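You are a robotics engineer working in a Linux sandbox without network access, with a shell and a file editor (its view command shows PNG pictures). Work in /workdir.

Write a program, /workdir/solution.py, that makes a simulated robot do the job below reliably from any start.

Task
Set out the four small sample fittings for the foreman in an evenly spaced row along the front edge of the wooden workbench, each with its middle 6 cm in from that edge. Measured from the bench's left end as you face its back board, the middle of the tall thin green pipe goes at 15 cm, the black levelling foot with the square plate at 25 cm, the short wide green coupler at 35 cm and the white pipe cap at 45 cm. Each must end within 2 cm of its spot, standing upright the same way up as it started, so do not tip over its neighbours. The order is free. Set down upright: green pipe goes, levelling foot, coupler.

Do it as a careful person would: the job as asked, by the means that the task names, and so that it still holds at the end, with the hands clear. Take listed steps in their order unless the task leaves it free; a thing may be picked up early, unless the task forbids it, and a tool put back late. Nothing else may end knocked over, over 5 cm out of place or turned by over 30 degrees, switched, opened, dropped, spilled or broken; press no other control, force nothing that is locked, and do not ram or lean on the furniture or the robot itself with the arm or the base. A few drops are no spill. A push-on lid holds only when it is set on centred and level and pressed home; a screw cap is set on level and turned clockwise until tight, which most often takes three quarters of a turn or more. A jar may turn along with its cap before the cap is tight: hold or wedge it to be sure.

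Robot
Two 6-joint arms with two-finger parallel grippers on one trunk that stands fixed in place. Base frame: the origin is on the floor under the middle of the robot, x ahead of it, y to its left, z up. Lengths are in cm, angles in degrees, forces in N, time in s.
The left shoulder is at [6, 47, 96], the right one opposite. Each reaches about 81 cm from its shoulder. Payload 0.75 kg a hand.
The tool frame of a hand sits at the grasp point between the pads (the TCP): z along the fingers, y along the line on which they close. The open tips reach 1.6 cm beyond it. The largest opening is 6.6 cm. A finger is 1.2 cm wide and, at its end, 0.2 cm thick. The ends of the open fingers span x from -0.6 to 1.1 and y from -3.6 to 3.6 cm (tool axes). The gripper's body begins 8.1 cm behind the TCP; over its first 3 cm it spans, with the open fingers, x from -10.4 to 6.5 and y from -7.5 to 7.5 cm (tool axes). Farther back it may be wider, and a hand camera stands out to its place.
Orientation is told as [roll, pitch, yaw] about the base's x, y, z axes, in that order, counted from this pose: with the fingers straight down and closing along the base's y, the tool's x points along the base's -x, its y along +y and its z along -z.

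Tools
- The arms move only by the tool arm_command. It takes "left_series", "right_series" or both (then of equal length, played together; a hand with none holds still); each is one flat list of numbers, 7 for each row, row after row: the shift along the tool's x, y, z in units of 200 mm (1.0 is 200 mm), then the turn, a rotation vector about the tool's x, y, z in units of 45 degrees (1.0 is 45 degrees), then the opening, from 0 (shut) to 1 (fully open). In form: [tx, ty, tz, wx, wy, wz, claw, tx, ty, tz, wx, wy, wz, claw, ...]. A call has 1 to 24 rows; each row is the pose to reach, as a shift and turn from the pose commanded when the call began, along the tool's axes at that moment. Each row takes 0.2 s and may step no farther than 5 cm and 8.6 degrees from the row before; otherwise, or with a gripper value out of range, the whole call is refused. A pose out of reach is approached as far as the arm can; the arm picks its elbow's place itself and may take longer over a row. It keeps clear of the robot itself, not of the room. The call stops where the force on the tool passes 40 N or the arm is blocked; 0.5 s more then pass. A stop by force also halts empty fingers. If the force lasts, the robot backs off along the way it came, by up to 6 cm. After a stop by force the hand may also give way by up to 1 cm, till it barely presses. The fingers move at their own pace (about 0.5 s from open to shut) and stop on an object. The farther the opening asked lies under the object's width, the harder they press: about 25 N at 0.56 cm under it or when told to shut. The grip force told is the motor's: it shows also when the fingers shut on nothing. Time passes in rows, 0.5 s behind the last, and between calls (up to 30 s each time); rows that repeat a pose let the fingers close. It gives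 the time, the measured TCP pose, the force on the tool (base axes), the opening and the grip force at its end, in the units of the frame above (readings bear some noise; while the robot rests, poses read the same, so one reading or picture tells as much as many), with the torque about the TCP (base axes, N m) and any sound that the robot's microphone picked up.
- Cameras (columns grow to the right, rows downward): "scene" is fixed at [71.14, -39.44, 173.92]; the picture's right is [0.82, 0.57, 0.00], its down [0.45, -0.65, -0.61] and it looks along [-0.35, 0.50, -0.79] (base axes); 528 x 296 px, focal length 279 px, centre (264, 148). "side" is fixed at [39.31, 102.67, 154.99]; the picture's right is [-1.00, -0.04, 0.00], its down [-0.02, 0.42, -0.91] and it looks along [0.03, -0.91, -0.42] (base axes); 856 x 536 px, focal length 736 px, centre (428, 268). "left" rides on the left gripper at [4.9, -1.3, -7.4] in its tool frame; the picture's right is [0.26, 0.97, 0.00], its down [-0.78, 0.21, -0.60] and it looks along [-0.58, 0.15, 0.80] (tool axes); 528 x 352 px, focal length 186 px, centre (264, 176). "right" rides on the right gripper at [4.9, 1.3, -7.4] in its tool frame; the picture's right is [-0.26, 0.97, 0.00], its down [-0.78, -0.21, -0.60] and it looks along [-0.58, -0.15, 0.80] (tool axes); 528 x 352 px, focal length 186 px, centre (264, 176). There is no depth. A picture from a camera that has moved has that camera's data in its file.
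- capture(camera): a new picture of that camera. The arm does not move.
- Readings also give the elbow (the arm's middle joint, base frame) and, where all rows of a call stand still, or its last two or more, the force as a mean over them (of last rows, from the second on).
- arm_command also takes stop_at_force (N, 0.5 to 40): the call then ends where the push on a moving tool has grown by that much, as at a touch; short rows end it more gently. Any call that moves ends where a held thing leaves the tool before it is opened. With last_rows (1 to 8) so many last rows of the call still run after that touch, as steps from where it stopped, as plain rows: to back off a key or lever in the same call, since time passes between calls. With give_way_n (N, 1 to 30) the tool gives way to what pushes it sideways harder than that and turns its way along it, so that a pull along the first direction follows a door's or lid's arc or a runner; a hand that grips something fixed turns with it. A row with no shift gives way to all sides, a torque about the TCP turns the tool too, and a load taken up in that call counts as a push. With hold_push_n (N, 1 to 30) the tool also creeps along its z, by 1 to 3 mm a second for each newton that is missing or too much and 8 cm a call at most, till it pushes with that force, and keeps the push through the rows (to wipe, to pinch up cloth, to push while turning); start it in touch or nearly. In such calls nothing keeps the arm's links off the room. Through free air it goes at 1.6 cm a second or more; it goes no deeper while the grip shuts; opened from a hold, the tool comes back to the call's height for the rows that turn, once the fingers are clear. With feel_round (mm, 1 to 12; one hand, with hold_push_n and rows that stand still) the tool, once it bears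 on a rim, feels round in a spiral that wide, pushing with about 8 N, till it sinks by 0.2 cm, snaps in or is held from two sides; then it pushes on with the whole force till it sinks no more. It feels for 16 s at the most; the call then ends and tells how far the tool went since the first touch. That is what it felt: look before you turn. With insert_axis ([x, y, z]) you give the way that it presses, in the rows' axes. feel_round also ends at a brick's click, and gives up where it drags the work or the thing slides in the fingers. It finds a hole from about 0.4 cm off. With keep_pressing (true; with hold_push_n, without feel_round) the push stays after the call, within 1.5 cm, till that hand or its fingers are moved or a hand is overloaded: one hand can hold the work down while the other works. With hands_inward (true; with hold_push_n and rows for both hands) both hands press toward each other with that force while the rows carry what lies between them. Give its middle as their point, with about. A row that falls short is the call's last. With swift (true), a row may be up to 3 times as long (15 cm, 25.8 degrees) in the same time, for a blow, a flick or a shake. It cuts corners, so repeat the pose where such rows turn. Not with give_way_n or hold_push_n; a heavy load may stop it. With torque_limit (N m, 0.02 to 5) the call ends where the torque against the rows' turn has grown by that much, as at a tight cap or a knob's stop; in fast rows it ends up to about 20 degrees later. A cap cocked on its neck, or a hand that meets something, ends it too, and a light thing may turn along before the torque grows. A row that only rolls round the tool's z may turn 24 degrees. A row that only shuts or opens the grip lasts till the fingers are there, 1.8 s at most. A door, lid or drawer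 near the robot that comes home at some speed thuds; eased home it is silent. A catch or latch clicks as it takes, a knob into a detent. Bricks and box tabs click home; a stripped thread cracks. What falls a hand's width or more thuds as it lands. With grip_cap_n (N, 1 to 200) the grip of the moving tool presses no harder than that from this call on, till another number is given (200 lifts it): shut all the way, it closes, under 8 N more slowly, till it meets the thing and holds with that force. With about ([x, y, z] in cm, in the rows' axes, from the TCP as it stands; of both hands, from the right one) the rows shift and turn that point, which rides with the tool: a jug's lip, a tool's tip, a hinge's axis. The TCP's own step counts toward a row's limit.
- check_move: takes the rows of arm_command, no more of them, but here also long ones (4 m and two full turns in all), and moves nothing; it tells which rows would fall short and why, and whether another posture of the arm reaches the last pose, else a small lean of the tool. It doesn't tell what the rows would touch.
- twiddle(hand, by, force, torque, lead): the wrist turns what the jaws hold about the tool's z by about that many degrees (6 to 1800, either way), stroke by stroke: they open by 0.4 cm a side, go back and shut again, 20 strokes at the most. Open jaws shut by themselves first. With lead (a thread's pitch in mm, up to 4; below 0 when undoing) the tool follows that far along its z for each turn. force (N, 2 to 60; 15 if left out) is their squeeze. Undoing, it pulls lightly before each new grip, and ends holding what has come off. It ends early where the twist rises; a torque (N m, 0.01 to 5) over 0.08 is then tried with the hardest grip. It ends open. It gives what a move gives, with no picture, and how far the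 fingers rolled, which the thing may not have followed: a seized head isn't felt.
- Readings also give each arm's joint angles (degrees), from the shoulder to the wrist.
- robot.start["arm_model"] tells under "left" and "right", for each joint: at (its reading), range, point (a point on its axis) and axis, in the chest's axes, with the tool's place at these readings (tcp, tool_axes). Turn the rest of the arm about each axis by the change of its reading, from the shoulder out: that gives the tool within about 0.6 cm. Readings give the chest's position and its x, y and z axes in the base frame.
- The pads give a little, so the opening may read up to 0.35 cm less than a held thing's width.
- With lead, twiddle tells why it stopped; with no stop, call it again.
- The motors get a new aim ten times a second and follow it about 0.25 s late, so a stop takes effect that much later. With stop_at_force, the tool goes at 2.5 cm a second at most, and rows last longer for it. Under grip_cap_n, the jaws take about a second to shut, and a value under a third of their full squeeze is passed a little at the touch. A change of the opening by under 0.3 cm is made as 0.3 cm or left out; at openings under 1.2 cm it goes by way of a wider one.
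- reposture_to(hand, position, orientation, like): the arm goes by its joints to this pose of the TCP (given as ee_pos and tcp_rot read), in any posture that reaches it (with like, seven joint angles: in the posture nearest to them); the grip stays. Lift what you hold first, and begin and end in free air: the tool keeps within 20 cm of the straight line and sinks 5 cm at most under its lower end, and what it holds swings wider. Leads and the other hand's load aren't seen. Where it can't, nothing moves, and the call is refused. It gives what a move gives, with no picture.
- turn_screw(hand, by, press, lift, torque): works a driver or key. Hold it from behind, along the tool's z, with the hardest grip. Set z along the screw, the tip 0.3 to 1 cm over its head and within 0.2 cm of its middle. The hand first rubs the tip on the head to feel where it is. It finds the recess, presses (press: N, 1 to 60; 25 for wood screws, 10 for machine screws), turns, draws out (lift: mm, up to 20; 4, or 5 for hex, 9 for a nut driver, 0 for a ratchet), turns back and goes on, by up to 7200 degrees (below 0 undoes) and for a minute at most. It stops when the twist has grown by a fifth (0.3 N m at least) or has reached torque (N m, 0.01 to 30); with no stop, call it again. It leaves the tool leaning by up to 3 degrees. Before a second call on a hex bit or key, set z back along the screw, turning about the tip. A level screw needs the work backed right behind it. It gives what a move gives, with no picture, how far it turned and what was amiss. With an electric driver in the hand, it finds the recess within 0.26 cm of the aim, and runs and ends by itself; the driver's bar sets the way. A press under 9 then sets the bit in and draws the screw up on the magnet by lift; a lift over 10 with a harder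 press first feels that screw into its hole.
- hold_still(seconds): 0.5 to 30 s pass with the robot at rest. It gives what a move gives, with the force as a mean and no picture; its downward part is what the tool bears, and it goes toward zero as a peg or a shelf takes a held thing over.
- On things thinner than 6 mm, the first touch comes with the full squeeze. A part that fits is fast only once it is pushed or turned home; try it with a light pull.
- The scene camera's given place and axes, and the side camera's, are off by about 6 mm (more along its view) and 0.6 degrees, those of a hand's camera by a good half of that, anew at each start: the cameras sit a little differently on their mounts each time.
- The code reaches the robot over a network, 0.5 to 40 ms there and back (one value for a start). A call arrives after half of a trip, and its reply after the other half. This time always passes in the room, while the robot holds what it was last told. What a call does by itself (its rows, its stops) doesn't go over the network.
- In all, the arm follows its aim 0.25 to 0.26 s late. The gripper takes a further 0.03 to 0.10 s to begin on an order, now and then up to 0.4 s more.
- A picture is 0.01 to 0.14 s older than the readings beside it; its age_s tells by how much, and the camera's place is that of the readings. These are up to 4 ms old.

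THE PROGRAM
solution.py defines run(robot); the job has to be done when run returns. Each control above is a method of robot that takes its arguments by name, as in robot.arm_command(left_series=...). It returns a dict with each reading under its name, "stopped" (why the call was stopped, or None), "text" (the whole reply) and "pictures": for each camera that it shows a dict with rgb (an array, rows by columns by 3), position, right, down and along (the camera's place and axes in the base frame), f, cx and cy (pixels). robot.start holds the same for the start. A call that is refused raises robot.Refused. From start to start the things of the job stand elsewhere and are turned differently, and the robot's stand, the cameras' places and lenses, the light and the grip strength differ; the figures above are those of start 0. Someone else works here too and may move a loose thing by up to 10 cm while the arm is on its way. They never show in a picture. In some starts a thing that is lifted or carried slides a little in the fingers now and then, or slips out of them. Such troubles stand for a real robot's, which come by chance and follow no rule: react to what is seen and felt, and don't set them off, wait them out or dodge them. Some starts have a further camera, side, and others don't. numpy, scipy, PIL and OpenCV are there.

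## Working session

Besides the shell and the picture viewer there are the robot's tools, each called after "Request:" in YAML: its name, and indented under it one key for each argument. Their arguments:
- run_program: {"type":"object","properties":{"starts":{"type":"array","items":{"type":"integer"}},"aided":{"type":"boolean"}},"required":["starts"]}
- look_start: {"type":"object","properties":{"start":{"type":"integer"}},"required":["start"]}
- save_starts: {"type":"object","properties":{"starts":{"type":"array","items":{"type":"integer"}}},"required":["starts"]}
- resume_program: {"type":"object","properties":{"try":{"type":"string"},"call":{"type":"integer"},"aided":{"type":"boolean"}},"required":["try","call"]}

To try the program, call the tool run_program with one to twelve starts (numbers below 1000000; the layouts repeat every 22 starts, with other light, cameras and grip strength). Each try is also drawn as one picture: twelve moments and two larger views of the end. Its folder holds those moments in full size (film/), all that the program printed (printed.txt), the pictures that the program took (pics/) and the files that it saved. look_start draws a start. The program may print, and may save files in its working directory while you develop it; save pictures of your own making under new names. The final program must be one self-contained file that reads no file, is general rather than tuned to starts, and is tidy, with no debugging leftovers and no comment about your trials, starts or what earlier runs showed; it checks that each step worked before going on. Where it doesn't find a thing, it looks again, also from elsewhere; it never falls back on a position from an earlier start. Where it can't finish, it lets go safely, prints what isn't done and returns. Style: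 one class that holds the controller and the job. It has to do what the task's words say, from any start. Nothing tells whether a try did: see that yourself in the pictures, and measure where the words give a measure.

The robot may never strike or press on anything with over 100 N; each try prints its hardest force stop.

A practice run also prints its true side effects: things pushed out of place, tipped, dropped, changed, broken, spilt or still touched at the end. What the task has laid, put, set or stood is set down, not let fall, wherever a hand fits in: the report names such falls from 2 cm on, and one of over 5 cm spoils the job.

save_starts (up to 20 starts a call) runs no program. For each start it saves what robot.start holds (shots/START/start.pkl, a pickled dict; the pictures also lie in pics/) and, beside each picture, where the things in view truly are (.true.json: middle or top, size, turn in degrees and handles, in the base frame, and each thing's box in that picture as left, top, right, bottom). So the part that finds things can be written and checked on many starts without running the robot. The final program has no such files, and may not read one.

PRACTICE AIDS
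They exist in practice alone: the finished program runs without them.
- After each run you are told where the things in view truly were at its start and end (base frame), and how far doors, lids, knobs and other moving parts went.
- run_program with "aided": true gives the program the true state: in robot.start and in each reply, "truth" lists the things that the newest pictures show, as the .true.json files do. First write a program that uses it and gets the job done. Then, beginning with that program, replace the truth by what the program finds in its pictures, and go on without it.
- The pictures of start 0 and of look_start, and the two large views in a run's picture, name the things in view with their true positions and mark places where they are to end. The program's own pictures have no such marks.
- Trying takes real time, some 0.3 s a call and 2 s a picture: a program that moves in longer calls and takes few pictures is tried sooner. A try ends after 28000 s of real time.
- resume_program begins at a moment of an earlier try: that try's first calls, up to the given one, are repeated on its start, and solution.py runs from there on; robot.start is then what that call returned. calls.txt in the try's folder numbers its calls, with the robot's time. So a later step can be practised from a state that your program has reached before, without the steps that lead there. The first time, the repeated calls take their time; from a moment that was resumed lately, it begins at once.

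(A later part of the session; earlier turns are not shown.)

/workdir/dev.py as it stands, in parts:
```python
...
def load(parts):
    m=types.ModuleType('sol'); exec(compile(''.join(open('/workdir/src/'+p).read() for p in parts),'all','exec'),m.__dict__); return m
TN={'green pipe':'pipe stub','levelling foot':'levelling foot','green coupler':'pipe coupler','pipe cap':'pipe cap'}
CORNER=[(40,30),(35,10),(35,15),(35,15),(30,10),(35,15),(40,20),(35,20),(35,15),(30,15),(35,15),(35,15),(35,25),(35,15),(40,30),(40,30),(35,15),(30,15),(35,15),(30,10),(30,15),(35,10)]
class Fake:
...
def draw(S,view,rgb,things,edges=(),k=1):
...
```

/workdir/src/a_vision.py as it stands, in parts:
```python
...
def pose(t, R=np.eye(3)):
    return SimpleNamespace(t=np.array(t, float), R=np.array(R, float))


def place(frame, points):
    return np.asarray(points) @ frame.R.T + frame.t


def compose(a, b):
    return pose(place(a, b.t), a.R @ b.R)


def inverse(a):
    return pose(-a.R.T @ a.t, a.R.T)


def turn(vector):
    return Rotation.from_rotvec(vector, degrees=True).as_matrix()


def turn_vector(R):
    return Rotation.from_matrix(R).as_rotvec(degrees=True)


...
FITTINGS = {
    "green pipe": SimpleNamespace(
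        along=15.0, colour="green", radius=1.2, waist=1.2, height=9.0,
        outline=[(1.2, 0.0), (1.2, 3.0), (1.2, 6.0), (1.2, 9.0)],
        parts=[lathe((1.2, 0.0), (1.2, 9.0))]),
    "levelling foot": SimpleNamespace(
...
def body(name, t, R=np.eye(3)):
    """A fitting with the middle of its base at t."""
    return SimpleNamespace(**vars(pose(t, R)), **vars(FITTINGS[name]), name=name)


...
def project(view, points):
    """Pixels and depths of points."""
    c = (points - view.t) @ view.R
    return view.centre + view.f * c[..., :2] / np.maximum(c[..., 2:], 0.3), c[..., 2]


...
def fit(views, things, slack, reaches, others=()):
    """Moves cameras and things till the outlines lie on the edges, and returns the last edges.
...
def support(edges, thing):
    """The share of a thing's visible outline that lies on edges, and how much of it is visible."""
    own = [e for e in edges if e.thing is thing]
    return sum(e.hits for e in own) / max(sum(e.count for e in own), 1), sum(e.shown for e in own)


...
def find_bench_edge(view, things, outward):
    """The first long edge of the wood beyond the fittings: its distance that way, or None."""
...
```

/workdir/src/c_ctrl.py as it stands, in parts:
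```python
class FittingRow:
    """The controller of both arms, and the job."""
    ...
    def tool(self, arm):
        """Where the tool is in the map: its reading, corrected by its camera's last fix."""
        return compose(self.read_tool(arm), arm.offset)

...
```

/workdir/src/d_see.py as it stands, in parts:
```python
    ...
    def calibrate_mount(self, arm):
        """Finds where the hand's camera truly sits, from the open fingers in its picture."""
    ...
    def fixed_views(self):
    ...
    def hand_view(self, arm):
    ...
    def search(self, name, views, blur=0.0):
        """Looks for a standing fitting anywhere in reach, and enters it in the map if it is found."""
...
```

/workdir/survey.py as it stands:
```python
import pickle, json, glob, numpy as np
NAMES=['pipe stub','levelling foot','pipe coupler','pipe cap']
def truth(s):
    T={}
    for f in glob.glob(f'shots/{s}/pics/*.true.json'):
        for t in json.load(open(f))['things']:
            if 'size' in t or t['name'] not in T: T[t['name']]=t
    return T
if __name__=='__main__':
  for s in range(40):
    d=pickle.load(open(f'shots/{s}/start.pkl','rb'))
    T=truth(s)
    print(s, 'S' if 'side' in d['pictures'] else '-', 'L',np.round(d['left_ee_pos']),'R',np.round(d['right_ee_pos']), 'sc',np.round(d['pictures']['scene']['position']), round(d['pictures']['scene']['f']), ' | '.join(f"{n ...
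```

View /workdir/start0/pics/000_side.png

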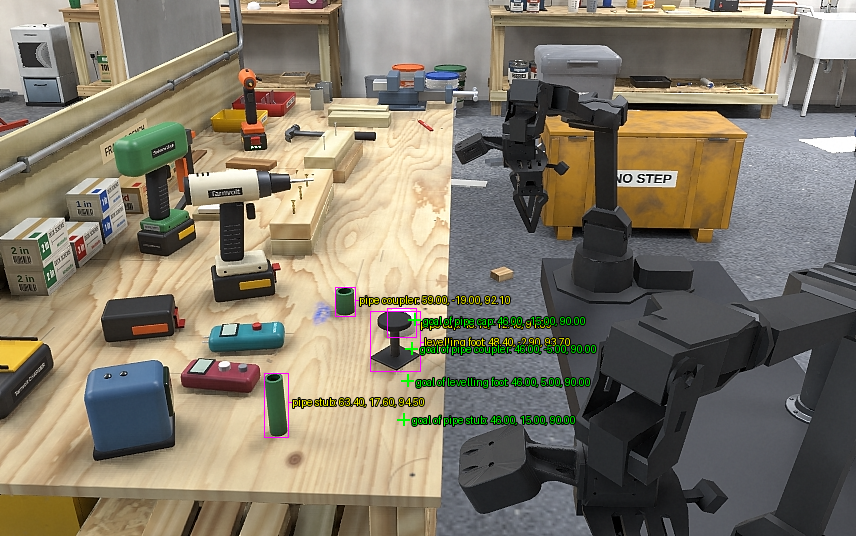

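View /workdir/start0/pics/000_scene.png

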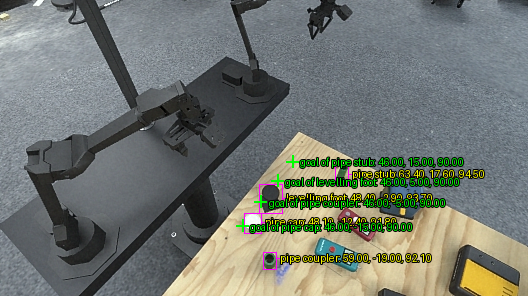

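```bash
cd /workdir && cat > lay.py <<'EOF'
from dev import *
from survey import truth
for s in list(range(22))+[22,23,44]:
    T=truth(s); C=np.array(CORNER[s%22])
    out=f'{s:2d} C{tuple(map(int,C))} '
    for n,k in TN.items():
        if k in T:
            c=np.array(T[k]['centre'][:2]); out+=f' {n[-4:]} rel{c-C} dL{np.hypot(*(c-[6,47])):.0f} dR{np.hypot(*(c-[6,-47])):.0f}'
    print(out, T.get('levelling foot',{}).get('turn_deg', ''))
print(truth(0)['levelling foot'])
EOF
python3 lay.py; sed -n 1,20p runs/006_start1/calls.txt | cut -c1-200
```

```text
 0 C(40, 30)  pipe rel[ 23.4 -12.4] dL64 dR86 foot rel[  8.4 -32.9] dL65 dR61 pler rel[ 19. -49.] dL85 dR60  cap rel[  8.1 -42.4] dL73 dR54 
 1 C(35, 10)  pipe rel[ 9.3 -6.1] dL58 dR64 foot rel[ 10.6 -27.4] dL76 dR49 pler rel[ 26.2 -50.2] dL103 dR56  cap rel[ 21.5 -33.9] dL87 dR56 
 2 C(35, 15)  pipe rel[  8.1 -12. ] dL58 dR62 foot rel[  9.  -30.3] dL73 dR49 pler rel[ 17.6 -55. ] dL99 dR47  cap rel[ 20.6 -44.5] dL91 dR53 
 3 C(35, 15)  pipe rel[  5.  -16.9] dL60 dR56 foot rel[ 18.8 -28.4] dL77 dR58 pler rel[ 12.8 -52.9] dL95 dR43  cap rel[ 18.7 -40.1] dL86 dR52 
 4 C(30, 10)  pipe rel[  4.3 -10.9] dL56 dR54 foot rel[ 18.7 -22.3] dL73 dR55 pler rel[ 10.2 -43.4] dL87 dR37  cap rel[ 18.3 -38.6] dL87 dR46 
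 5 C(35, 15)  pipe rel[24.  -7.5] dL66 dR76 foot rel[ 10.7 -23.2] dL68 dR56 pler rel[ 15.5 -52. ] dL95 dR46  cap rel[ 17.  -43.4] dL88 dR50 
 6 C(40, 20)  pipe rel[16.  -9.6] dL62 dR76 foot rel[ 13.7 -26.3] dL72 dR63 pler rel[  4.3 -49.2] dL85 dR42  cap rel[ 15.1 -45.1] dL87 dR54 
 7 C(35, 20)  pipe rel[ 15.2 -10.7] dL58 dR72 foot rel[ 17.5 -23.8] dL69 dR63 pler rel[ 11.8 -51.8] dL89 dR44  cap rel[ 22.  -34.8] dL80 dR60 
 8 C(35, 15)  pipe rel[10.7 -9.2] dL57 dR66 foot rel[  9.9 -32.1] dL75 dR49 pler rel[ 28.5 -47.9] dL98 dR59  cap rel[ 19.6 -46. ] dL92 dR51 
 9 C(30, 15)  pipe rel[ 13.8 -15.2] dL60 dR60 foot rel[ 22.3 -21.6] dL71 dR61 pler rel[  9.1 -49.1] dL88 dR36  cap rel[ 14.7 -38.3] dL80 dR45 
10 C(35, 15)  pipe rel[25.5 -9.4] dL68 dR76 foot rel[ 17.8 -13.6] dL65 dR67 pler rel[ 14.  -42.4] dL86 dR47  cap rel[ 20.7 -35.3] dL84 dR56 
11 C(35, 15)  pipe rel[ 11.5 -17.4] dL64 dR60 foot rel[ 18.6 -22.3] dL72 dR62 pler rel[ 16.4 -46.4] dL91 dR48  cap rel[ 18.3 -31.8] dL79 dR56 
12 C(35, 25)  pipe rel[25.2 -8.2] dL62 dR84 foot rel[ 20.4 -34.1] dL75 dR62 pler rel[ 11.9 -48.3] dL81 dR47  cap rel[ 10.  -40.7] dL74 dR50 
13 C(35, 15)  pipe rel[21.4 -4.5] dL62 dR76 foot rel[ 23.1 -23.2] dL76 dR65 pler rel[ 19.1 -53. ] dL98 dR49  cap rel[ 13.2 -38.4] dL82 dR48 
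14 C(40, 30)  pipe rel[ 21.7 -15.7] dL65 dR83 foot rel[  8.8 -29.6] dL63 dR64 pler rel[ 11.9 -56.1] dL86 dR50  cap rel[ 15.1 -37.9] dL74 dR63 
15 C(40, 30)  pipe rel[ 10.7 -21.6] dL59 dR71 foot rel[ 10.1 -33.1] dL67 dR62 pler rel[ 12.4 -56.3] dL87 dR51  cap rel[ 16.6 -43.7] dL79 dR61 
16 C(35, 15)  pipe rel[21.7 -6.3] dL64 dR75 foot rel[ 22.4 -23.1] dL75 dR64 pler rel[ 25.1 -49.3] dL98 dR56  cap rel[ 20.  -38.5] dL86 dR54 
17 C(30, 15)  pipe rel[ 9.5 -9.2] dL53 dR63 foot rel[  9.  -32.1] dL72 dR45 pler rel[  5.9 -48. ] dL85 dR33  cap rel[ 23.1 -43.2] dL89 dR51 
18 C(35, 15)  pipe rel[25.1 -3.7] dL65 dR80 foot rel[ 14.8 -26.4] dL73 dR56 pler rel[  9.6 -53.6] dL94 dR40  cap rel[ 17.2 -38.6] dL84 dR52 
19 C(30, 10)  pipe rel[  7.3 -25.3] dL70 dR45 foot rel[ 14.  -32.5] dL79 dR45 pler rel[ 14.7 -53.8] dL99 dR39  cap rel[ 11.1 -42.1] dL87 dR38 
20 C(30, 15)  pipe rel[ 7.6 -6.2] dL50 dR64 foot rel[ 17.5 -27.8] dL73 dR54 pler rel[ 16.7 -53.6] dL95 dR42  cap rel[ 20.2 -38.3] dL83 dR50 
21 C(35, 10)  pipe rel[22.5 -2.1] dL65 dR75 foot rel[ 12.4 -24.4] dL74 dR53 pler rel[ 24.1 -48.7] dL101 dR54  cap rel[ 13.9 -35.8] dL84 dR48 
22 C(40, 30)  pipe rel[ 23.4 -12.4] dL64 dR86 foot rel[  8.4 -32.9] dL65 dR61 pler rel[ 19. -49.] dL85 dR60  cap rel[  8.1 -42.4] dL73 dR54 
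23 C(35, 10)  pipe rel[ 9.3 -6.1] dL58 dR64 foot rel[ 10.6 -27.4] dL76 dR49 pler rel[ 26.2 -50.2] dL103 dR56  cap rel[ 21.5 -33.9] dL87 dR56 
44 C(40, 30)  pipe rel[ 23.4 -12.4] dL64 dR86 foot rel[  8.4 -32.9] dL65 dR61 pler rel[ 19. -49.] dL85 dR60  cap rel[  8.1 -42.4] dL73 dR54 
{'name': 'levelling foot', 'centre': [48.4, -2.9, 93.7], 'size': [6.0, 6.0, 7.5], 'yaw': -127.0, 'tilt': 0, 'foot_top_z': [90.0, 97.5]}
1 5.5 s arm_command
2 6.4 s arm_command
3 10.7 s arm_command
4 10.7 s capture
5 10.7 s capture
6 16.1 s arm_command
7 17.4 s arm_command
8 17.4 s capture
9 19.0 s arm_command
10 19.0 s capture
11 20.5 s arm_command
12 23.0 s arm_command
13 23.0 s capture
14 24.5 s arm_command
15 24.5 s capture
16 26.1 s arm_command
17 27.4 s arm_command
18 27.4 s capture
19 29.2 s arm_command
20 29.2 s capture
```

```bash
cd /workdir && python3 - <<'EOF'
import pickle, numpy as np, cv2
log,fixed,parked,T,C,st=pickle.load(open('runs/006_start13/log.pkl','rb'))
ims=[]
for e in log:
    if 'shut' in e['tag']: continue
    im=e['pic']['rgb'][:,:,::-1].copy(); cv2.putText(im,e['side']+' '+e['tag'],(5,20),0,0.6,(0,255,255),2); ims.append(im)
print(len(ims))
ims=ims[:12]
cv2.imwrite('v/m1.png',np.vstack([np.hstack(ims[i:i+3]) for i in range(0,len(ims),3)]))
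print({k:v for k,v in parked.items() if k not in('truth','arm_model','text')})
print(parked['text'])
EOF
```

```text
18
{'stopped': None, 'time_s': 7.3, 'left_ee_pos': [18.95, 69.34, 110.08], 'left_tcp_rot': [-0.8, -1.1, 60.3], 'left_wrist_force': [4.8, 9.7, 3.8], 'left_wrist_torque': [0.33, -0.08, 0.0], 'left_grip_width': 6.61, 'left_gripper_force': 0.0, 'left_joint angles': [-60.6, -19.4, 0.0, 102.1, 0.8, 96.2, -0.2], 'left_elbow': [3.91, 43.21, 126.29], 'right_ee_pos': [18.83, -69.35, 109.86], 'right_tcp_rot': [0.9, -0.1, -59.8], 'right_wrist_force': [6.5, -10.4, 6.4], 'right_wrist_torque': [-0.3, -0.3, -0.03], 'right_grip_width': 6.61, 'right_gripper_force': 0.0, 'right_joint angles': [-60.8, -18.9, 0.0, 102.1, 0.9, 96.6, -1.0], 'right_elbow': [4.02, -43.51, 126.29], "right joints allow a turn about the tool's z of": [170.0, -170.0], 'chest position': [0.0, -0.0, 96.0], 'chest axes': [[1.0, 0.0, 0.0], [0.0, 1.0, 0.0], [0.0, 0.0, 1.0]]}
time_s: 7.3
left_ee_pos: [18.95, 69.34, 110.08]
left_tcp_rot: [-0.8, -1.1, 60.3]
left_wrist_force: [4.8, 9.7, 3.8]
left_wrist_torque: [0.33, -0.08, 0.0]
left_grip_width: 6.61
left_gripper_force: 0.0
left_joint angles: [-60.6, -19.4, 0.0, 102.1, 0.8, 96.2, -0.2]
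left_elbow: [3.91, 43.21, 126.29]
right_ee_pos: [18.83, -69.35, 109.86]
right_tcp_rot: [0.9, -0.1, -59.8]
right_wrist_force: [6.5, -10.4, 6.4]
right_wrist_torque: [-0.3, -0.3, -0.03]
right_grip_width: 6.61
right_gripper_force: 0.0
right_joint angles: [-60.8, -18.9, 0.0, 102.1, 0.9, 96.6, -1.0]
right_elbow: [4.02, -43.51, 126.29]
right joints allow a turn about the tool's z of: [170.0, -170.0]
chest position: [0.0, -0.0, 96.0]
chest axes: [[1.0, 0.0, 0.0], [0.0, 1.0, 0.0], [0.0, 0.0, 1.0]]
```

View /workdir/v/m1.png

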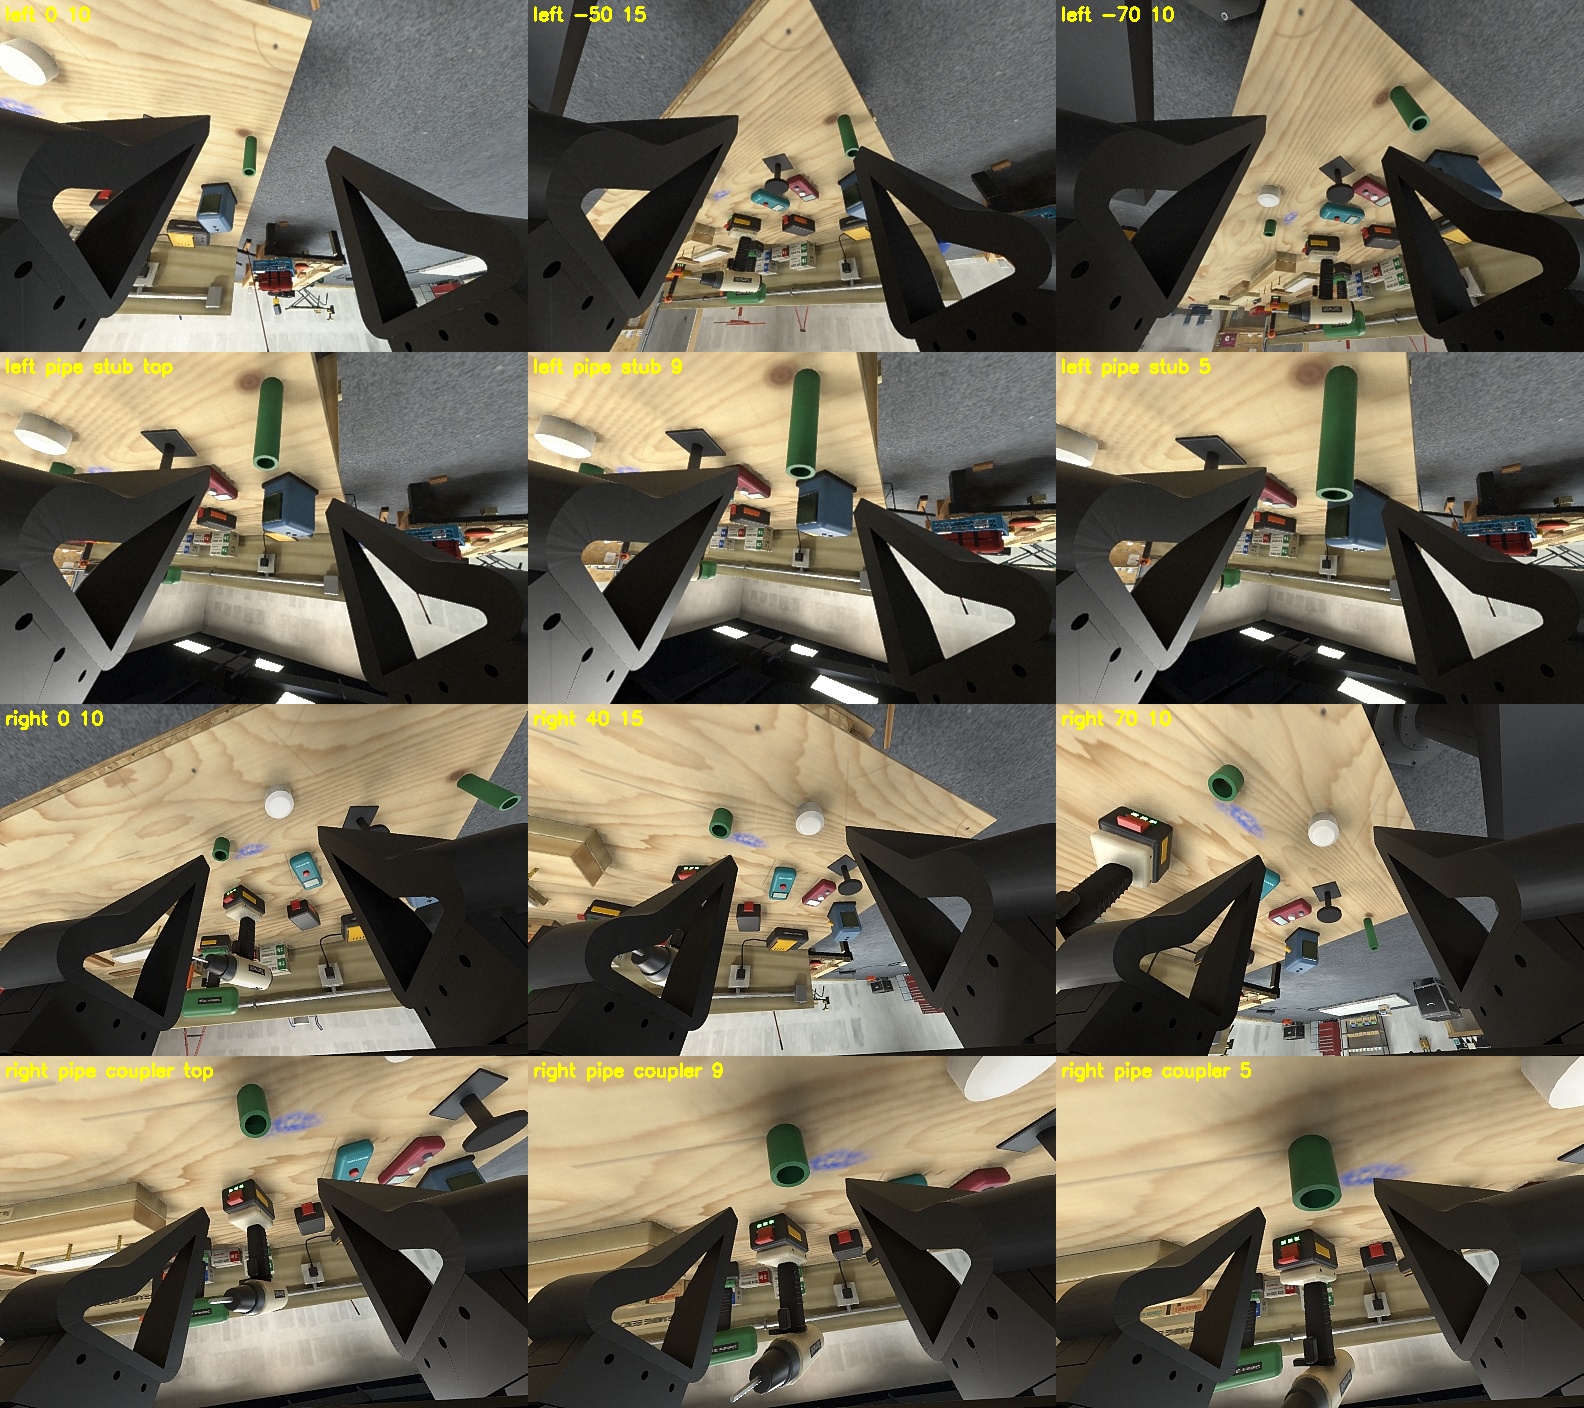

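```bash
cd /workdir && cat > tv3.py <<'EOF'
from dev import *
S=load(['a_vision.py','b_arm.py','c_ctrl.py','d_see.py'])
for s in (1,13,59):
  log,fixed,parked,T,C,st=pickle.load(open(f'runs/006_start{s}/log.pkl','rb')); C=np.array(C)
  for cams in (['scene','side'],['scene']):
    R=Fake(st); j=S.FittingRow(R); j.cameras={c:j.cameras[c] for c in cams}
    for a in j.arms:
        m0=a.mount; j.calibrate_mount(a)
        if len(cams)==2: print('mount',a.mount.t-m0.t,S.turn_vector(a.mount.R@m0.R.T))
    j.reading=parked; R.pics.update(fixed); V=j.fixed_views(); t0=time.time()
    for n in ('levelling foot','green pipe','green coupler','pipe cap'): j.search(n,V,1)
    th=list(j.things.values())
    H=[];P=[]
    for e in log:
        if e['tag'] in('0 10','-50 15','40 15','-70 10','70 10'):
            a=j.arms[e['side']=='right']; j.reading=e['reading']; R.pics[a.side]=e['pic']; v=j.hand_view(a); v.e=e; v.p0=S.pose(v.t,v.R); H.append(v)
    for v in H: S.fit([v],th,[(v,S.HAND_CAMERA)],(16,9,5))
    slack=[(v,S.FIXED_CAMERA) for v in V]+[(v,S.HAND_CAMERA) for v in H]+[(t,S.FREE_ON_BENCH) for t in th]
    e=S.fit(V+H,th,slack,(6,4,3))
    fr=[S.find_bench_edge(v,th,np.array([-1.,0,0])) for v in V+H]; le=[S.find_bench_edge(v,th,np.array([0,1.,0])) for v in V+H]
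    print(s,cams,f'front {[None if f is None else round(float(-f-C[0]),1) for f in fr]} left {[None if f is None else round(float(f-C[1]),1) for f in le]}')
    fr=[f for f in fr if f is not None]; le=[f for f in le if f is not None]
    b=S.SimpleNamespace(**vars(S.pose([-np.median(fr),np.median(le),90])),colour='wood')
    for v,p in zip(V,j.cameras.values()): v.t,v.R=p.t,p.R
    for v in H: v.t=v.p0.t
    e=S.fit(V+H,th+[b],slack+[(b,S.FREE_ON_BENCH)],(16,10,6,4,3))
    print('  corner',b.t[:2]-C,S.turn_vector(b.R)[2].round(2),' '.join(f"{t.name[-4:]} {S.place(S.inverse(b),t.t)[:2]-(T[TN[t.name]][:2]-C)} {S.support(e,t)[0]:.2f}" for t in th),round(time.time()-t0,1))
    if len(cams)==2:
      for v in H: print('   ',v.e['side'],v.e['tag'],v.t-v.p0.t,S.turn_vector(v.p0.R.T@v.R),[f'{x.hits}/{x.count}' for x in e if x.view is v])
      if s==13:
        ims=[draw(S,v,v.e['pic']['rgb'],th+[b]) for v in H]
        cv2.imwrite('v/m1.png',np.vstack([np.hstack(ims[:3]),np.hstack(ims[3:])]))
EOF
python3 tv3.py
```

```text
mount [-0.03  0.11 -0.27] [0.06 0.   0.18]
mount [ 0.43  0.03 -0.18] [-0.1  -0.1  -0.08]
1 ['scene', 'side'] front [0.3, 0.3, 0.3, 0.4, 0.4, None, 0.4, 0.4] left [-0.2, -0.2, -0.2, None, None, 0.5, -0.5, 0.2]
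  corner [0.5  0.73] -0.32 foot [ 0.01 -0.2 ] 0.86 pipe [-0.01 -0.04] 0.95 pler [ 0.11 -0.38] 0.91  cap [ 0.11 -0.28] 0.78 1.8
    left 0 10 [-0.25 -0.63  0.28] [-1.31  0.44 -3.27] ['106/142', '53/54', '25/26', '34/46', '95/95']
    left -50 15 [-1.05 -0.55  0.62] [-2.78  2.75 -1.25] ['38/40', '52/55', '16/16', '22/32', '0/0']
    left -70 10 [-0.77 -0.32  0.83] [-2.99  3.31 -0.85] ['75/75', '61/66', '24/24', '26/34', '29/29']
    right 0 10 [ 0.12 -0.27  0.37] [2.03 0.46 0.37] ['73/89', '48/49', '27/31', '35/43', '20/20']
    right 40 15 [-0.01  0.14  0.38] [0.55 1.45 1.3 ] ['51/51', '0/0', '21/22', '31/39', '23/32']
    right 70 10 [ 0.18 -0.1   0.21] [-0.86  1.82  1.25] ['69/85', '42/42', '51/51', '24/44', '72/84']
1 ['scene'] front [-0.1, 0.2, None, -0.1, None, 0.1, -0.1] left [-0.6, -0.6, None, None, -0.2, -1.8, -0.6]
  corner [0.68 0.69] -0.7 foot [ 0.   -0.17] 0.87 pipe [-0.05 -0.03] 0.96 pler [-0.   -0.26] 0.96  cap [ 0.04 -0.21] 0.73 1.2
mount [-0.3  -0.24 -0.07] [ 0.01 -0.29  0.38]
mount [ 0.11  0.04 -0.44] [-0.02 -0.22 -0.28]
13 ['scene', 'side'] front [0.0, None, None, None, -0.4, None, None, -0.3] left [-0.9, -0.9, -0.7, None, -0.7, -0.8, None, -1.1]
  corner [-0.04 -0.06] -0.05 foot [ 0.14 -0.16] 0.94 pipe [0.03 0.02] 0.93 pler [ 0.15 -0.4 ] 1.00  cap [ 0.14 -0.36] 0.75 1.7
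    left 0 10 [-0.85 -1.52 -1.45] [-4.44  0.69  4.42] ['0/0', '38/50', '0/0', '29/48', '81/82']
    left -50 15 [ 0.34 -0.41  0.69] [0.13 0.13 4.54] ['65/71', '44/46', '0/0', '0/0', '0/0']
    left -70 10 [ 0.12 -0.52  0.33] [0.59 0.62 3.51] ['72/81', '56/63', '26/26', '27/36', '80/80']
    right 0 10 [-0.02 -0.21  0.55] [-0.75 -1.41  2.2 ] ['36/39', '72/75', '34/34', '41/50', '19/20']
    right 40 15 [-0.14 -0.41  0.34] [-0.54 -1.88  1.31] ['61/63', '0/0', '44/44', '37/50', '9/19']
    right 70 10 [-0.18 -0.4   0.37] [ 0.12 -2.17  1.48] ['70/73', '39/39', '55/55', '46/52', '63/75']
13 ['scene'] front [0.7, None, None, 0.2, None, None, 0.4] left [-0.4, -0.4, None, -0.3, -0.2, None, -0.4]
  corner [0.06 0.13] -0.2 foot [ 0.19 -0.16] 0.93 pipe [0.06 0.02] 0.93 pler [ 0.23 -0.52] 1.00  cap [ 0.17 -0.43] 0.78 1.2
mount [ 0.13  0.08 -0.27] [ 0.1  -0.12  0.07]
mount [ 0.14 -0.06 -0.3 ] [-0.01 -0.09 -0.25]
59 ['scene', 'side'] front [-0.4, 0.0, None, None, None, 0.0, -0.3, -0.2] left [None, 0.3, 0.2, None, 0.2, 0.1, None, 0.5]
  corner [-0.    0.08] 0.02 foot [ 0.03 -0.08] 0.80 pipe [ 0.   -0.02] 0.97 pler [ 0.05 -0.24] 0.96  cap [ 0.06 -0.18] 0.85 1.8
    left 0 10 [-0.1   0.74  0.33] [ 2.19  0.01 -3.15] ['95/140', '54/56', '0/0', '43/54', '70/70']
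    left -50 15 [-0.11  0.22  0.66] [ 0.2  -0.2  -4.34] ['0/0', '49/50', '0/0', '6/8', '0/0']
    left -70 10 [-0.3   0.74  0.31] [-1.19 -0.43 -3.68] ['69/70', '51/51', '26/26', '20/27', '86/86']
    right 0 10 [ 0.03 -0.1   0.15] [-0.22 -1.83  0.41] ['64/80', '68/68', '32/33', '35/44', '81/82']
    right 40 15 [-0.19  0.16  0.32] [ 0.66 -1.77  0.05] ['64/77', '2/2', '53/54', '41/49', '18/27']
    right 70 10 [-0.26  0.02  0.18] [ 1.22 -1.61  0.87] ['68/85', '42/42', '56/66', '52/55', '71/83']
59 ['scene'] front [-0.0, None, None, None, -0.0, -0.1, -0.0] left [None, -0.4, None, None, 0.6, None, 0.1]
  corner [ 0.11 -0.12] -0.16 foot [ 0.06 -0.16] 0.81 pipe [ 0.02 -0.04] 0.95 pler [ 0.1  -0.36] 0.95  cap [ 0.1  -0.25] 0.84 1.3
```

View /workdir/v/m1.png

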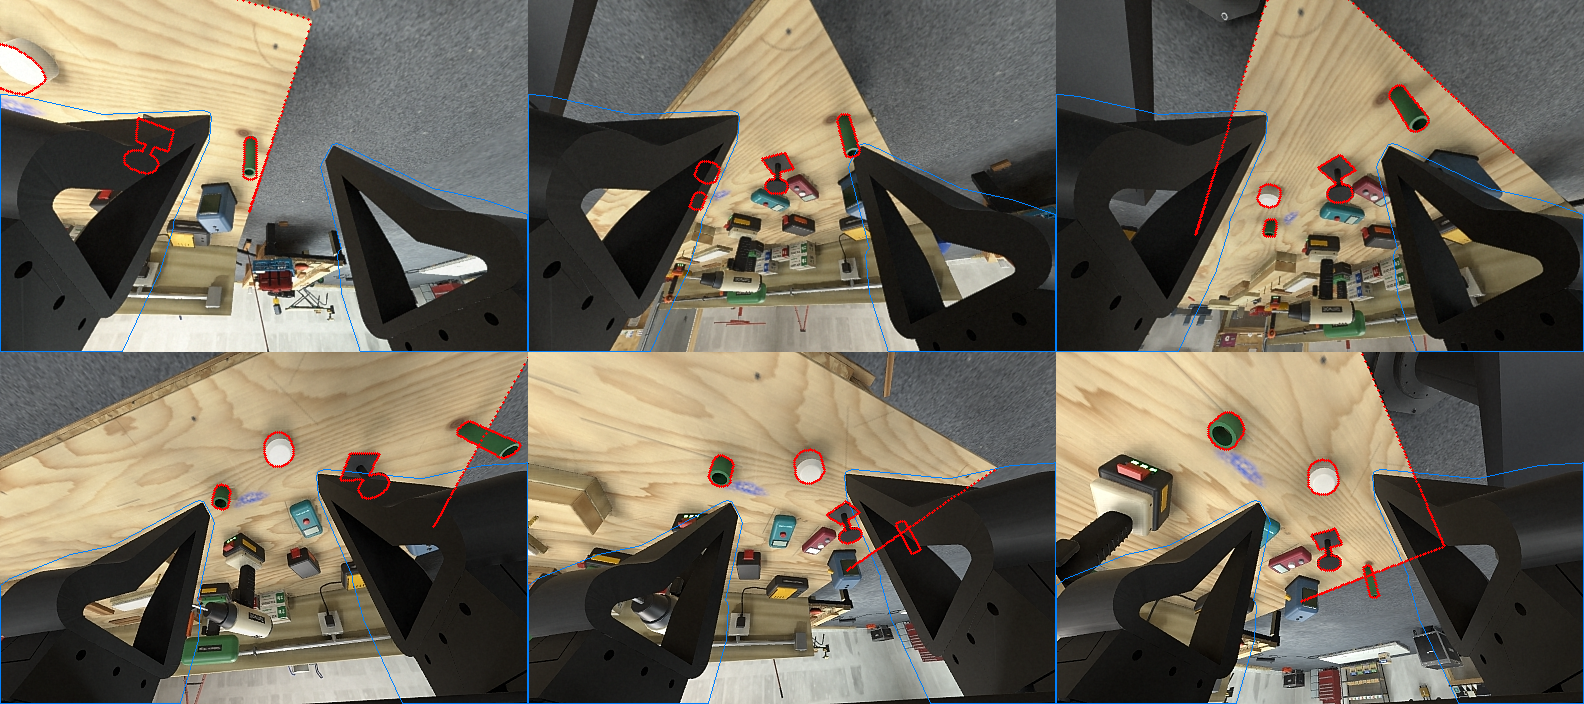

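```bash
cd /workdir && cat > tv4.py <<'EOF'
from dev import *
from survey import truth
S=load(['a_vision.py','b_arm.py','c_ctrl.py','d_see.py'])
res={n:[] for n in TN}; crops=[]
for s in (1,13,59):
    log,fixed,parked,T,C,st=pickle.load(open(f'runs/006_start{s}/log.pkl','rb')); C=np.array(C)
    R=Fake(st); j=S.FittingRow(R)
    for a in j.arms: j.calibrate_mount(a)
    th=[S.body(n,[*T[k][:2],90],S.turn(truth(s)[k].get('yaw',0)*S.UP)) for n,k in TN.items()]
    b=S.SimpleNamespace(**vars(S.pose([*C,90])),colour='wood',name='bench')
    for e in log:
        if 'shut' in e['tag']: continue
        a=j.arms[e['side']=='right']; j.reading=e['reading']; R.pics[a.side]=e['pic']; v=j.hand_view(a); p0=S.pose(v.t,v.R)
        E=S.fit([v],th+[b],[(v,S.HAND_CAMERA)],(16,9,5,3,3))
        out=''
        for x in E:
            if len(x.points)>10:
                uv,z=S.project(v,S.place(x.thing,x.points)); m=np.sum((x.pixels-uv)*x.normals,1)
                out+=f' {x.thing.name[-4:]} {x.hits}/{x.count} {np.median(m):+.2f}'
                if x.thing is not b: res[x.thing.name].append(np.c_[x.points[:,2],m,z/v.f])
        true=S.compose(S.pose(v.t,v.R),S.inverse(a.mount)); off=S.compose(S.inverse(j.tool(a)),true)
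        print(s,f"{e['side'][0]} {e['tag']:18s}",true.t-j.tool(a).t,S.turn_vector(off.R).round(1),out)
        if e['tag'] in('pipe cap 5','pipe cap 9','levelling foot 5'):
            t=th[3] if 'cap' in e['tag'] else th[1]; u=(S.project(v,t.t+[0,0,t.height/2])[0]*3).astype(int)
            im=cv2.copyMakeBorder(draw(S,v,e['pic']['rgb'],[t],k=3),220,220,220,220,0); crops.append(im[u[1]:u[1]+440,u[0]:u[0]+440])
cv2.imwrite('v/m1.png',np.vstack([np.hstack(crops[i:i+3]) for i in (0,3,6)]))
for n,r in res.items():
    r=np.vstack(r); H=S.FITTINGS[n].height
    print(n,[(lo,int(k.sum()),round(float(np.median(r[k,1])),2),round(float(np.median(r[k,1]*r[k,2])),3)) for lo,hi in((-1,.05),(.05,H-.85),(H-.85,H-.05),(H-.05,20)) for k in [(r[:,0]>=lo)&(r[:,0]<hi)] if k.any()])
EOF
python3 tv4.py
```

```text
1 l 0 10               [-0.5  -1.25  0.28] [ 1.1 -1.6 -3.3]  pipe 53/54 -0.24 foot 108/142 +0.12 pler 25/26 -0.17  cap 26/32 -0.05 ench 95/95 -0.01
1 l -50 15             [-0.94 -1.03  0.68] [-2.1 -2.3 -3.1]  pipe 46/56 -0.16 foot 38/40 -0.46 pler 16/16 -0.45  cap 19/27 -0.04
1 l -70 10             [-0.55 -0.87  1.02] [-2.7 -2.3 -3.1]  pipe 56/67 -0.04 foot 75/75 -0.06 pler 24/24 -0.63  cap 23/34 -0.11 ench 29/29 -0.01
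1 l pipe stub top      [-0.79 -0.8   0.84] [-0.9 -2.2 -2.1]  pipe 79/80 -0.11 foot 73/82 -0.16  cap 20/27 +0.20 ench 138/138 +0.12
1 l pipe stub 9        [-0.92 -0.86  0.55] [-0.8 -2.3 -1.9]  pipe 76/80 -0.02 foot 78/89 -0.12  cap 17/25 -0.04 ench 132/132 +0.09
1 l pipe stub 5        [-0.86 -0.8   0.72] [-0.8 -2.5 -1.9]  pipe 72/80 +0.03 foot 76/78 -0.25  cap 15/20 -0.05
1 r 0 10               [-0.3  -0.55 -0.1 ] [-1.1  1.8 -0.3]  pipe 48/48 +0.18 foot 75/89 -0.03 pler 25/31 -0.45  cap 32/43 -0.01 ench 21/22 +0.07
1 r 40 15              [-0.32 -0.    0.15] [-2.1  0.1 -0.2]  foot 51/51 -0.11 pler 20/22 -0.03  cap 34/39 -0.28 ench 23/33 +0.03
1 r 70 10              [-0.31 -0.09  0.23] [-1.8 -1.3 -0.3]  pipe 42/42 -0.11 foot 76/85 +0.05 pler 51/51 -0.16  cap 25/44 -0.26 ench 72/85 +0.00
1 r pipe coupler top   [-0.32 -0.1   0.08] [-1.2  1.   0.7]  pler 69/69 -0.07  cap 30/31 -0.01
1 r pipe coupler 9     [-0.22 -0.34 -0.03] [-0.9  1.1  1.5]  pler 76/80 -0.10  cap 26/28 -0.18
1 r pipe coupler 5     [-0.22 -0.27 -0.06] [-0.2  1.2  1.5]  pler 66/80 -0.10
1 r pipe cap top       [-0.25 -0.47 -0.05] [-1.3  1.3  0.6]  foot 15/15 +0.23 pler 69/75 -0.18  cap 44/80 -0.98 ench 30/31 +0.09
1 r pipe cap 9         [-0.25 -0.29 -0.38] [-0.9  1.3  1. ]  foot 19/37 +0.06 pler 77/80 -0.05  cap 28/80 -0.95 ench 11/11 +0.09
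1 r pipe cap 5         [-0.12 -0.56 -0.31] [-1.  -0.6  1.3]  pler 65/73 -0.03  cap 35/80 -0.10
1 r levelling foot top [ 0.08 -0.58 -0.16] [-1.3  1.2  1.1]  pipe 65/65 +0.13 foot 91/130 +0.05 pler 66/72 -0.20  cap 50/64 -0.27 ench 45/50 +0.01
1 r levelling foot 9   [ 0.08 -0.55 -0.34] [-1.2  1.5  1. ]  pipe 45/45 +0.16 foot 107/156 +0.36 pler 71/75 -0.11  cap 43/61 -0.36 ench 40/45 -0.04
1 r levelling foot 5   [ 0.15 -0.59 -0.09] [-1.5  1.2  1.2]  pipe 36/36 +0.27 foot 105/162 +0.22 pler 23/25 -0.08  cap 38/58 -0.16 ench 49/56 -0.03
13 l 0 10               [ 0.14 -0.54  0.47] [-2.1 -1.9  2.2]  pipe 47/48 -0.08  cap 45/68 +0.06 ench 70/70 +0.04
13 l -50 15             [ 0.59 -0.45  0.65] [-2.6  1.2  3.4]  pipe 44/46 -0.03 foot 66/72 -0.01
13 l -70 10             [ 0.27 -0.43  0.23] [-2.4  1.5  2.4]  pipe 56/63 -0.06 foot 71/81 +0.02 pler 26/26 -0.32  cap 25/37 -0.00 ench 80/80 -0.03
13 l pipe stub top      [ 0.02 -0.6   0.28] [-1.8  0.7  5.9]  pipe 76/80 +0.08 foot 72/72 -0.30  cap 46/69 -0.20 ench 42/42 +0.06
13 l pipe stub 9        [-0.12 -0.71  0.32] [-1.4  0.9  6.1]  pipe 76/80 +0.17 foot 75/76 -0.26  cap 38/58 -0.12
13 l pipe stub 5        [-0.15 -0.77  0.24] [-1.2  0.9  6.2]  pipe 76/80 +0.18 foot 59/59 -0.19
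13 r 0 10               [0.14 0.03 0.42] [ 0.1 -0.6  2.8]  pipe 71/75 -0.03 foot 36/40 -0.33 pler 34/34 -0.24  cap 42/51 -0.15 ench 16/20 -0.01
13 r 40 15              [-0.04 -0.06  0.35] [ 1.1 -0.2  2.3]  foot 62/63 +0.26 pler 44/44 -0.20  cap 37/50 -0.34
13 r 70 10              [ 0.02 -0.05  0.2 ] [1.  0.4 2.6]  pipe 38/39 -0.11 foot 71/72 +0.21 pler 56/56 -0.07  cap 47/52 -0.13 ench 61/75 +0.01
13 r pipe coupler top   [-0.04  0.04  0.21] [ 0.5 -0.5  1.5]  foot 119/163 +0.30 pler 72/72 -0.22 ench 13/14 -0.15
13 r pipe coupler 9     [0.01 0.18 0.29] [0.4 0.4 1.5]  foot 51/54 -0.05 pler 80/80 -0.20  cap 28/28 -0.14
13 r pipe coupler 5     [-0.14  0.27  0.31] [ 0.7 -0.1  1.7]  foot 16/18 +0.01 pler 80/80 -0.03  cap 11/11 -0.09
13 r pipe cap top       [-0.04  0.16  0.38] [ 0.6 -0.3  2. ]  pipe 30/30 +0.04 foot 53/58 -0.26 pler 75/75 -0.13  cap 63/80 -0.25 ench 22/23 -0.05
13 r pipe cap 9         [-0.1   0.29  0.34] [0.3 0.  1.8]  foot 15/26 -0.04 pler 80/80 -0.26  cap 36/80 -0.06
13 r pipe cap 5         [-0.18  0.24  0.39] [-0.  -0.1  1.6]  foot 20/29 -0.04 pler 79/80 -0.30  cap 38/80 -0.07
13 r levelling foot top [-0.28 -0.02  0.11] [ 0.6 -1.1  2.3]  pipe 65/66 +0.11 foot 94/132 -0.07 ench 30/38 -0.02
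13 r levelling foot 9   [-0.32  0.14  0.19] [ 0.6 -1.   2.1]  pipe 50/50 +0.08 foot 102/153 -0.14 ench 29/35 +0.00
13 r levelling foot 5   [-0.38  0.19  0.22] [ 0.6 -1.1  2.1]  pipe 39/39 +0.15 foot 106/156 -0.09 ench 21/30 +0.02
59 l 0 10               [-0.3   0.49  0.05] [ 2.3  1.7 -2.5]  pipe 51/56 +0.09 foot 97/140 +0.24  cap 36/43 -0.11 ench 70/70 -0.00
59 l -50 15             [-0.31 -0.03  0.72] [ 2.3 -0.5 -3.3]  pipe 48/49 -0.04
59 l -70 10             [-0.26  0.42  0.46] [ 2.2 -1.6 -2.7]  pipe 51/51 -0.04 foot 66/67 +0.45 pler 26/26 -0.27  cap 17/23 -0.14 ench 86/86 -0.01
59 l pipe stub top      [-0.04  0.63  0.22] [ 1.8  0.6 -5. ]  pipe 73/80 +0.15 foot 110/139 +0.35 pler 41/41 -0.28 ench 89/90 +0.03
59 l pipe stub 9        [0.11 0.54 0.21] [ 1.5  0.5 -5.5]  pipe 76/80 +0.25 foot 107/139 +0.48 pler 45/45 -0.21 ench 39/39 +0.00
59 l pipe stub 5        [0.23 0.65 0.21] [ 1.3  0.4 -5.6]  pipe 77/80 +0.36 foot 102/133 +0.51 pler 47/47 -0.12 ench 42/43 -0.05
59 r 0 10               [ 0.04 -0.4  -0.03] [1.1 0.2 1.5]  pipe 69/69 +0.14 foot 67/81 -0.05 pler 32/33 -0.23  cap 34/45 -0.27 ench 81/82 -0.01
59 r 40 15              [-0.11 -0.02  0.06] [1.2 1.  1.1]  foot 69/77 -0.05 pler 55/55 -0.10  cap 41/49 -0.41 ench 17/27 -0.03
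59 r 70 10              [-0.13 -0.11 -0.09] [0.3 1.4 1.7]  pipe 48/48 -0.03 foot 70/86 +0.01 pler 56/66 -0.10  cap 50/55 -0.23 ench 72/84 -0.01
59 r pipe coupler top   [-0.19  0.14  0.09] [ 0.8  1.  -0. ]  pipe 49/50 +0.26 foot 119/154 +0.23 pler 69/69 -0.10  cap 49/56 -0.29
59 r pipe coupler 9     [-0.26  0.08 -0.29] [ 0.9  0.5 -0.1]  foot 74/90 +0.03 pler 80/80 -0.17  cap 20/24 -0.04
59 r pipe coupler 5     [-0.28  0.14 -0.05] [ 0.9  0.5 -0.1]  foot 32/36 -0.03 pler 80/80 -0.05  cap 10/11 +0.39
59 r pipe cap top       [-0.14 -0.14 -0.13] [0.9 0.7 0.3]  pipe 64/71 +0.30 foot 80/128 +0.68 pler 21/22 -0.05  cap 51/80 -0.46 ench 13/19 -0.01
59 r pipe cap 9         [-0.18 -0.14  0.  ] [ 1.1 -0.2 -0.2]  pipe 13/18 +0.25 foot 78/129 -0.24 pler 24/27 -0.01  cap 35/80 -0.06
59 r pipe cap 5         [-0.22 -0.03 -0.03] [ 1.1 -0.8 -0.4]  foot 66/86 -0.05  cap 32/80 -0.10
59 r levelling foot top [ 0.15 -0.36 -0.01] [1.  0.8 0.4]  pipe 43/43 +0.14 foot 90/130 +0.27  cap 61/80 -0.20 ench 39/47 -0.00
59 r levelling foot 9   [-0.03 -0.08 -0.16] [0.6 0.8 0.2]  pipe 27/27 +0.16 foot 98/154 +0.55  cap 53/80 -0.16 ench 34/42 +0.01
59 r levelling foot 5   [-0.16 -0.07 -0.11] [ 1.   0.8 -0.1]  pipe 16/16 +0.51 foot 104/161 +0.37  cap 60/80 -0.19 ench 63/71 -0.03
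green pipe [(-1, 392, -0.01, -0.001), (0.05, 1305, 0.12, 0.014), (8.15, 96, 0.23, 0.025), (8.95, 274, -0.89, -0.112)]
levelling foot [(-1, 1331, -0.49, -0.071), (0.05, 1504, 0.02, 0.003), (6.65, 617, 2.52, 0.256), (7.45, 774, 0.68, 0.09)]
green coupler [(-1, 611, -0.11, -0.012), (0.05, 605, -0.28, -0.031), (3.35, 133, -0.14, -0.015), (4.15, 648, -0.05, -0.005)]
pipe cap [(-1, 415, -0.11, -0.014), (0.05, 361, -0.33, -0.042), (2.75, 599, -0.16, -0.023), (3.5500000000000003, 275, -0.17, -0.022)]
```

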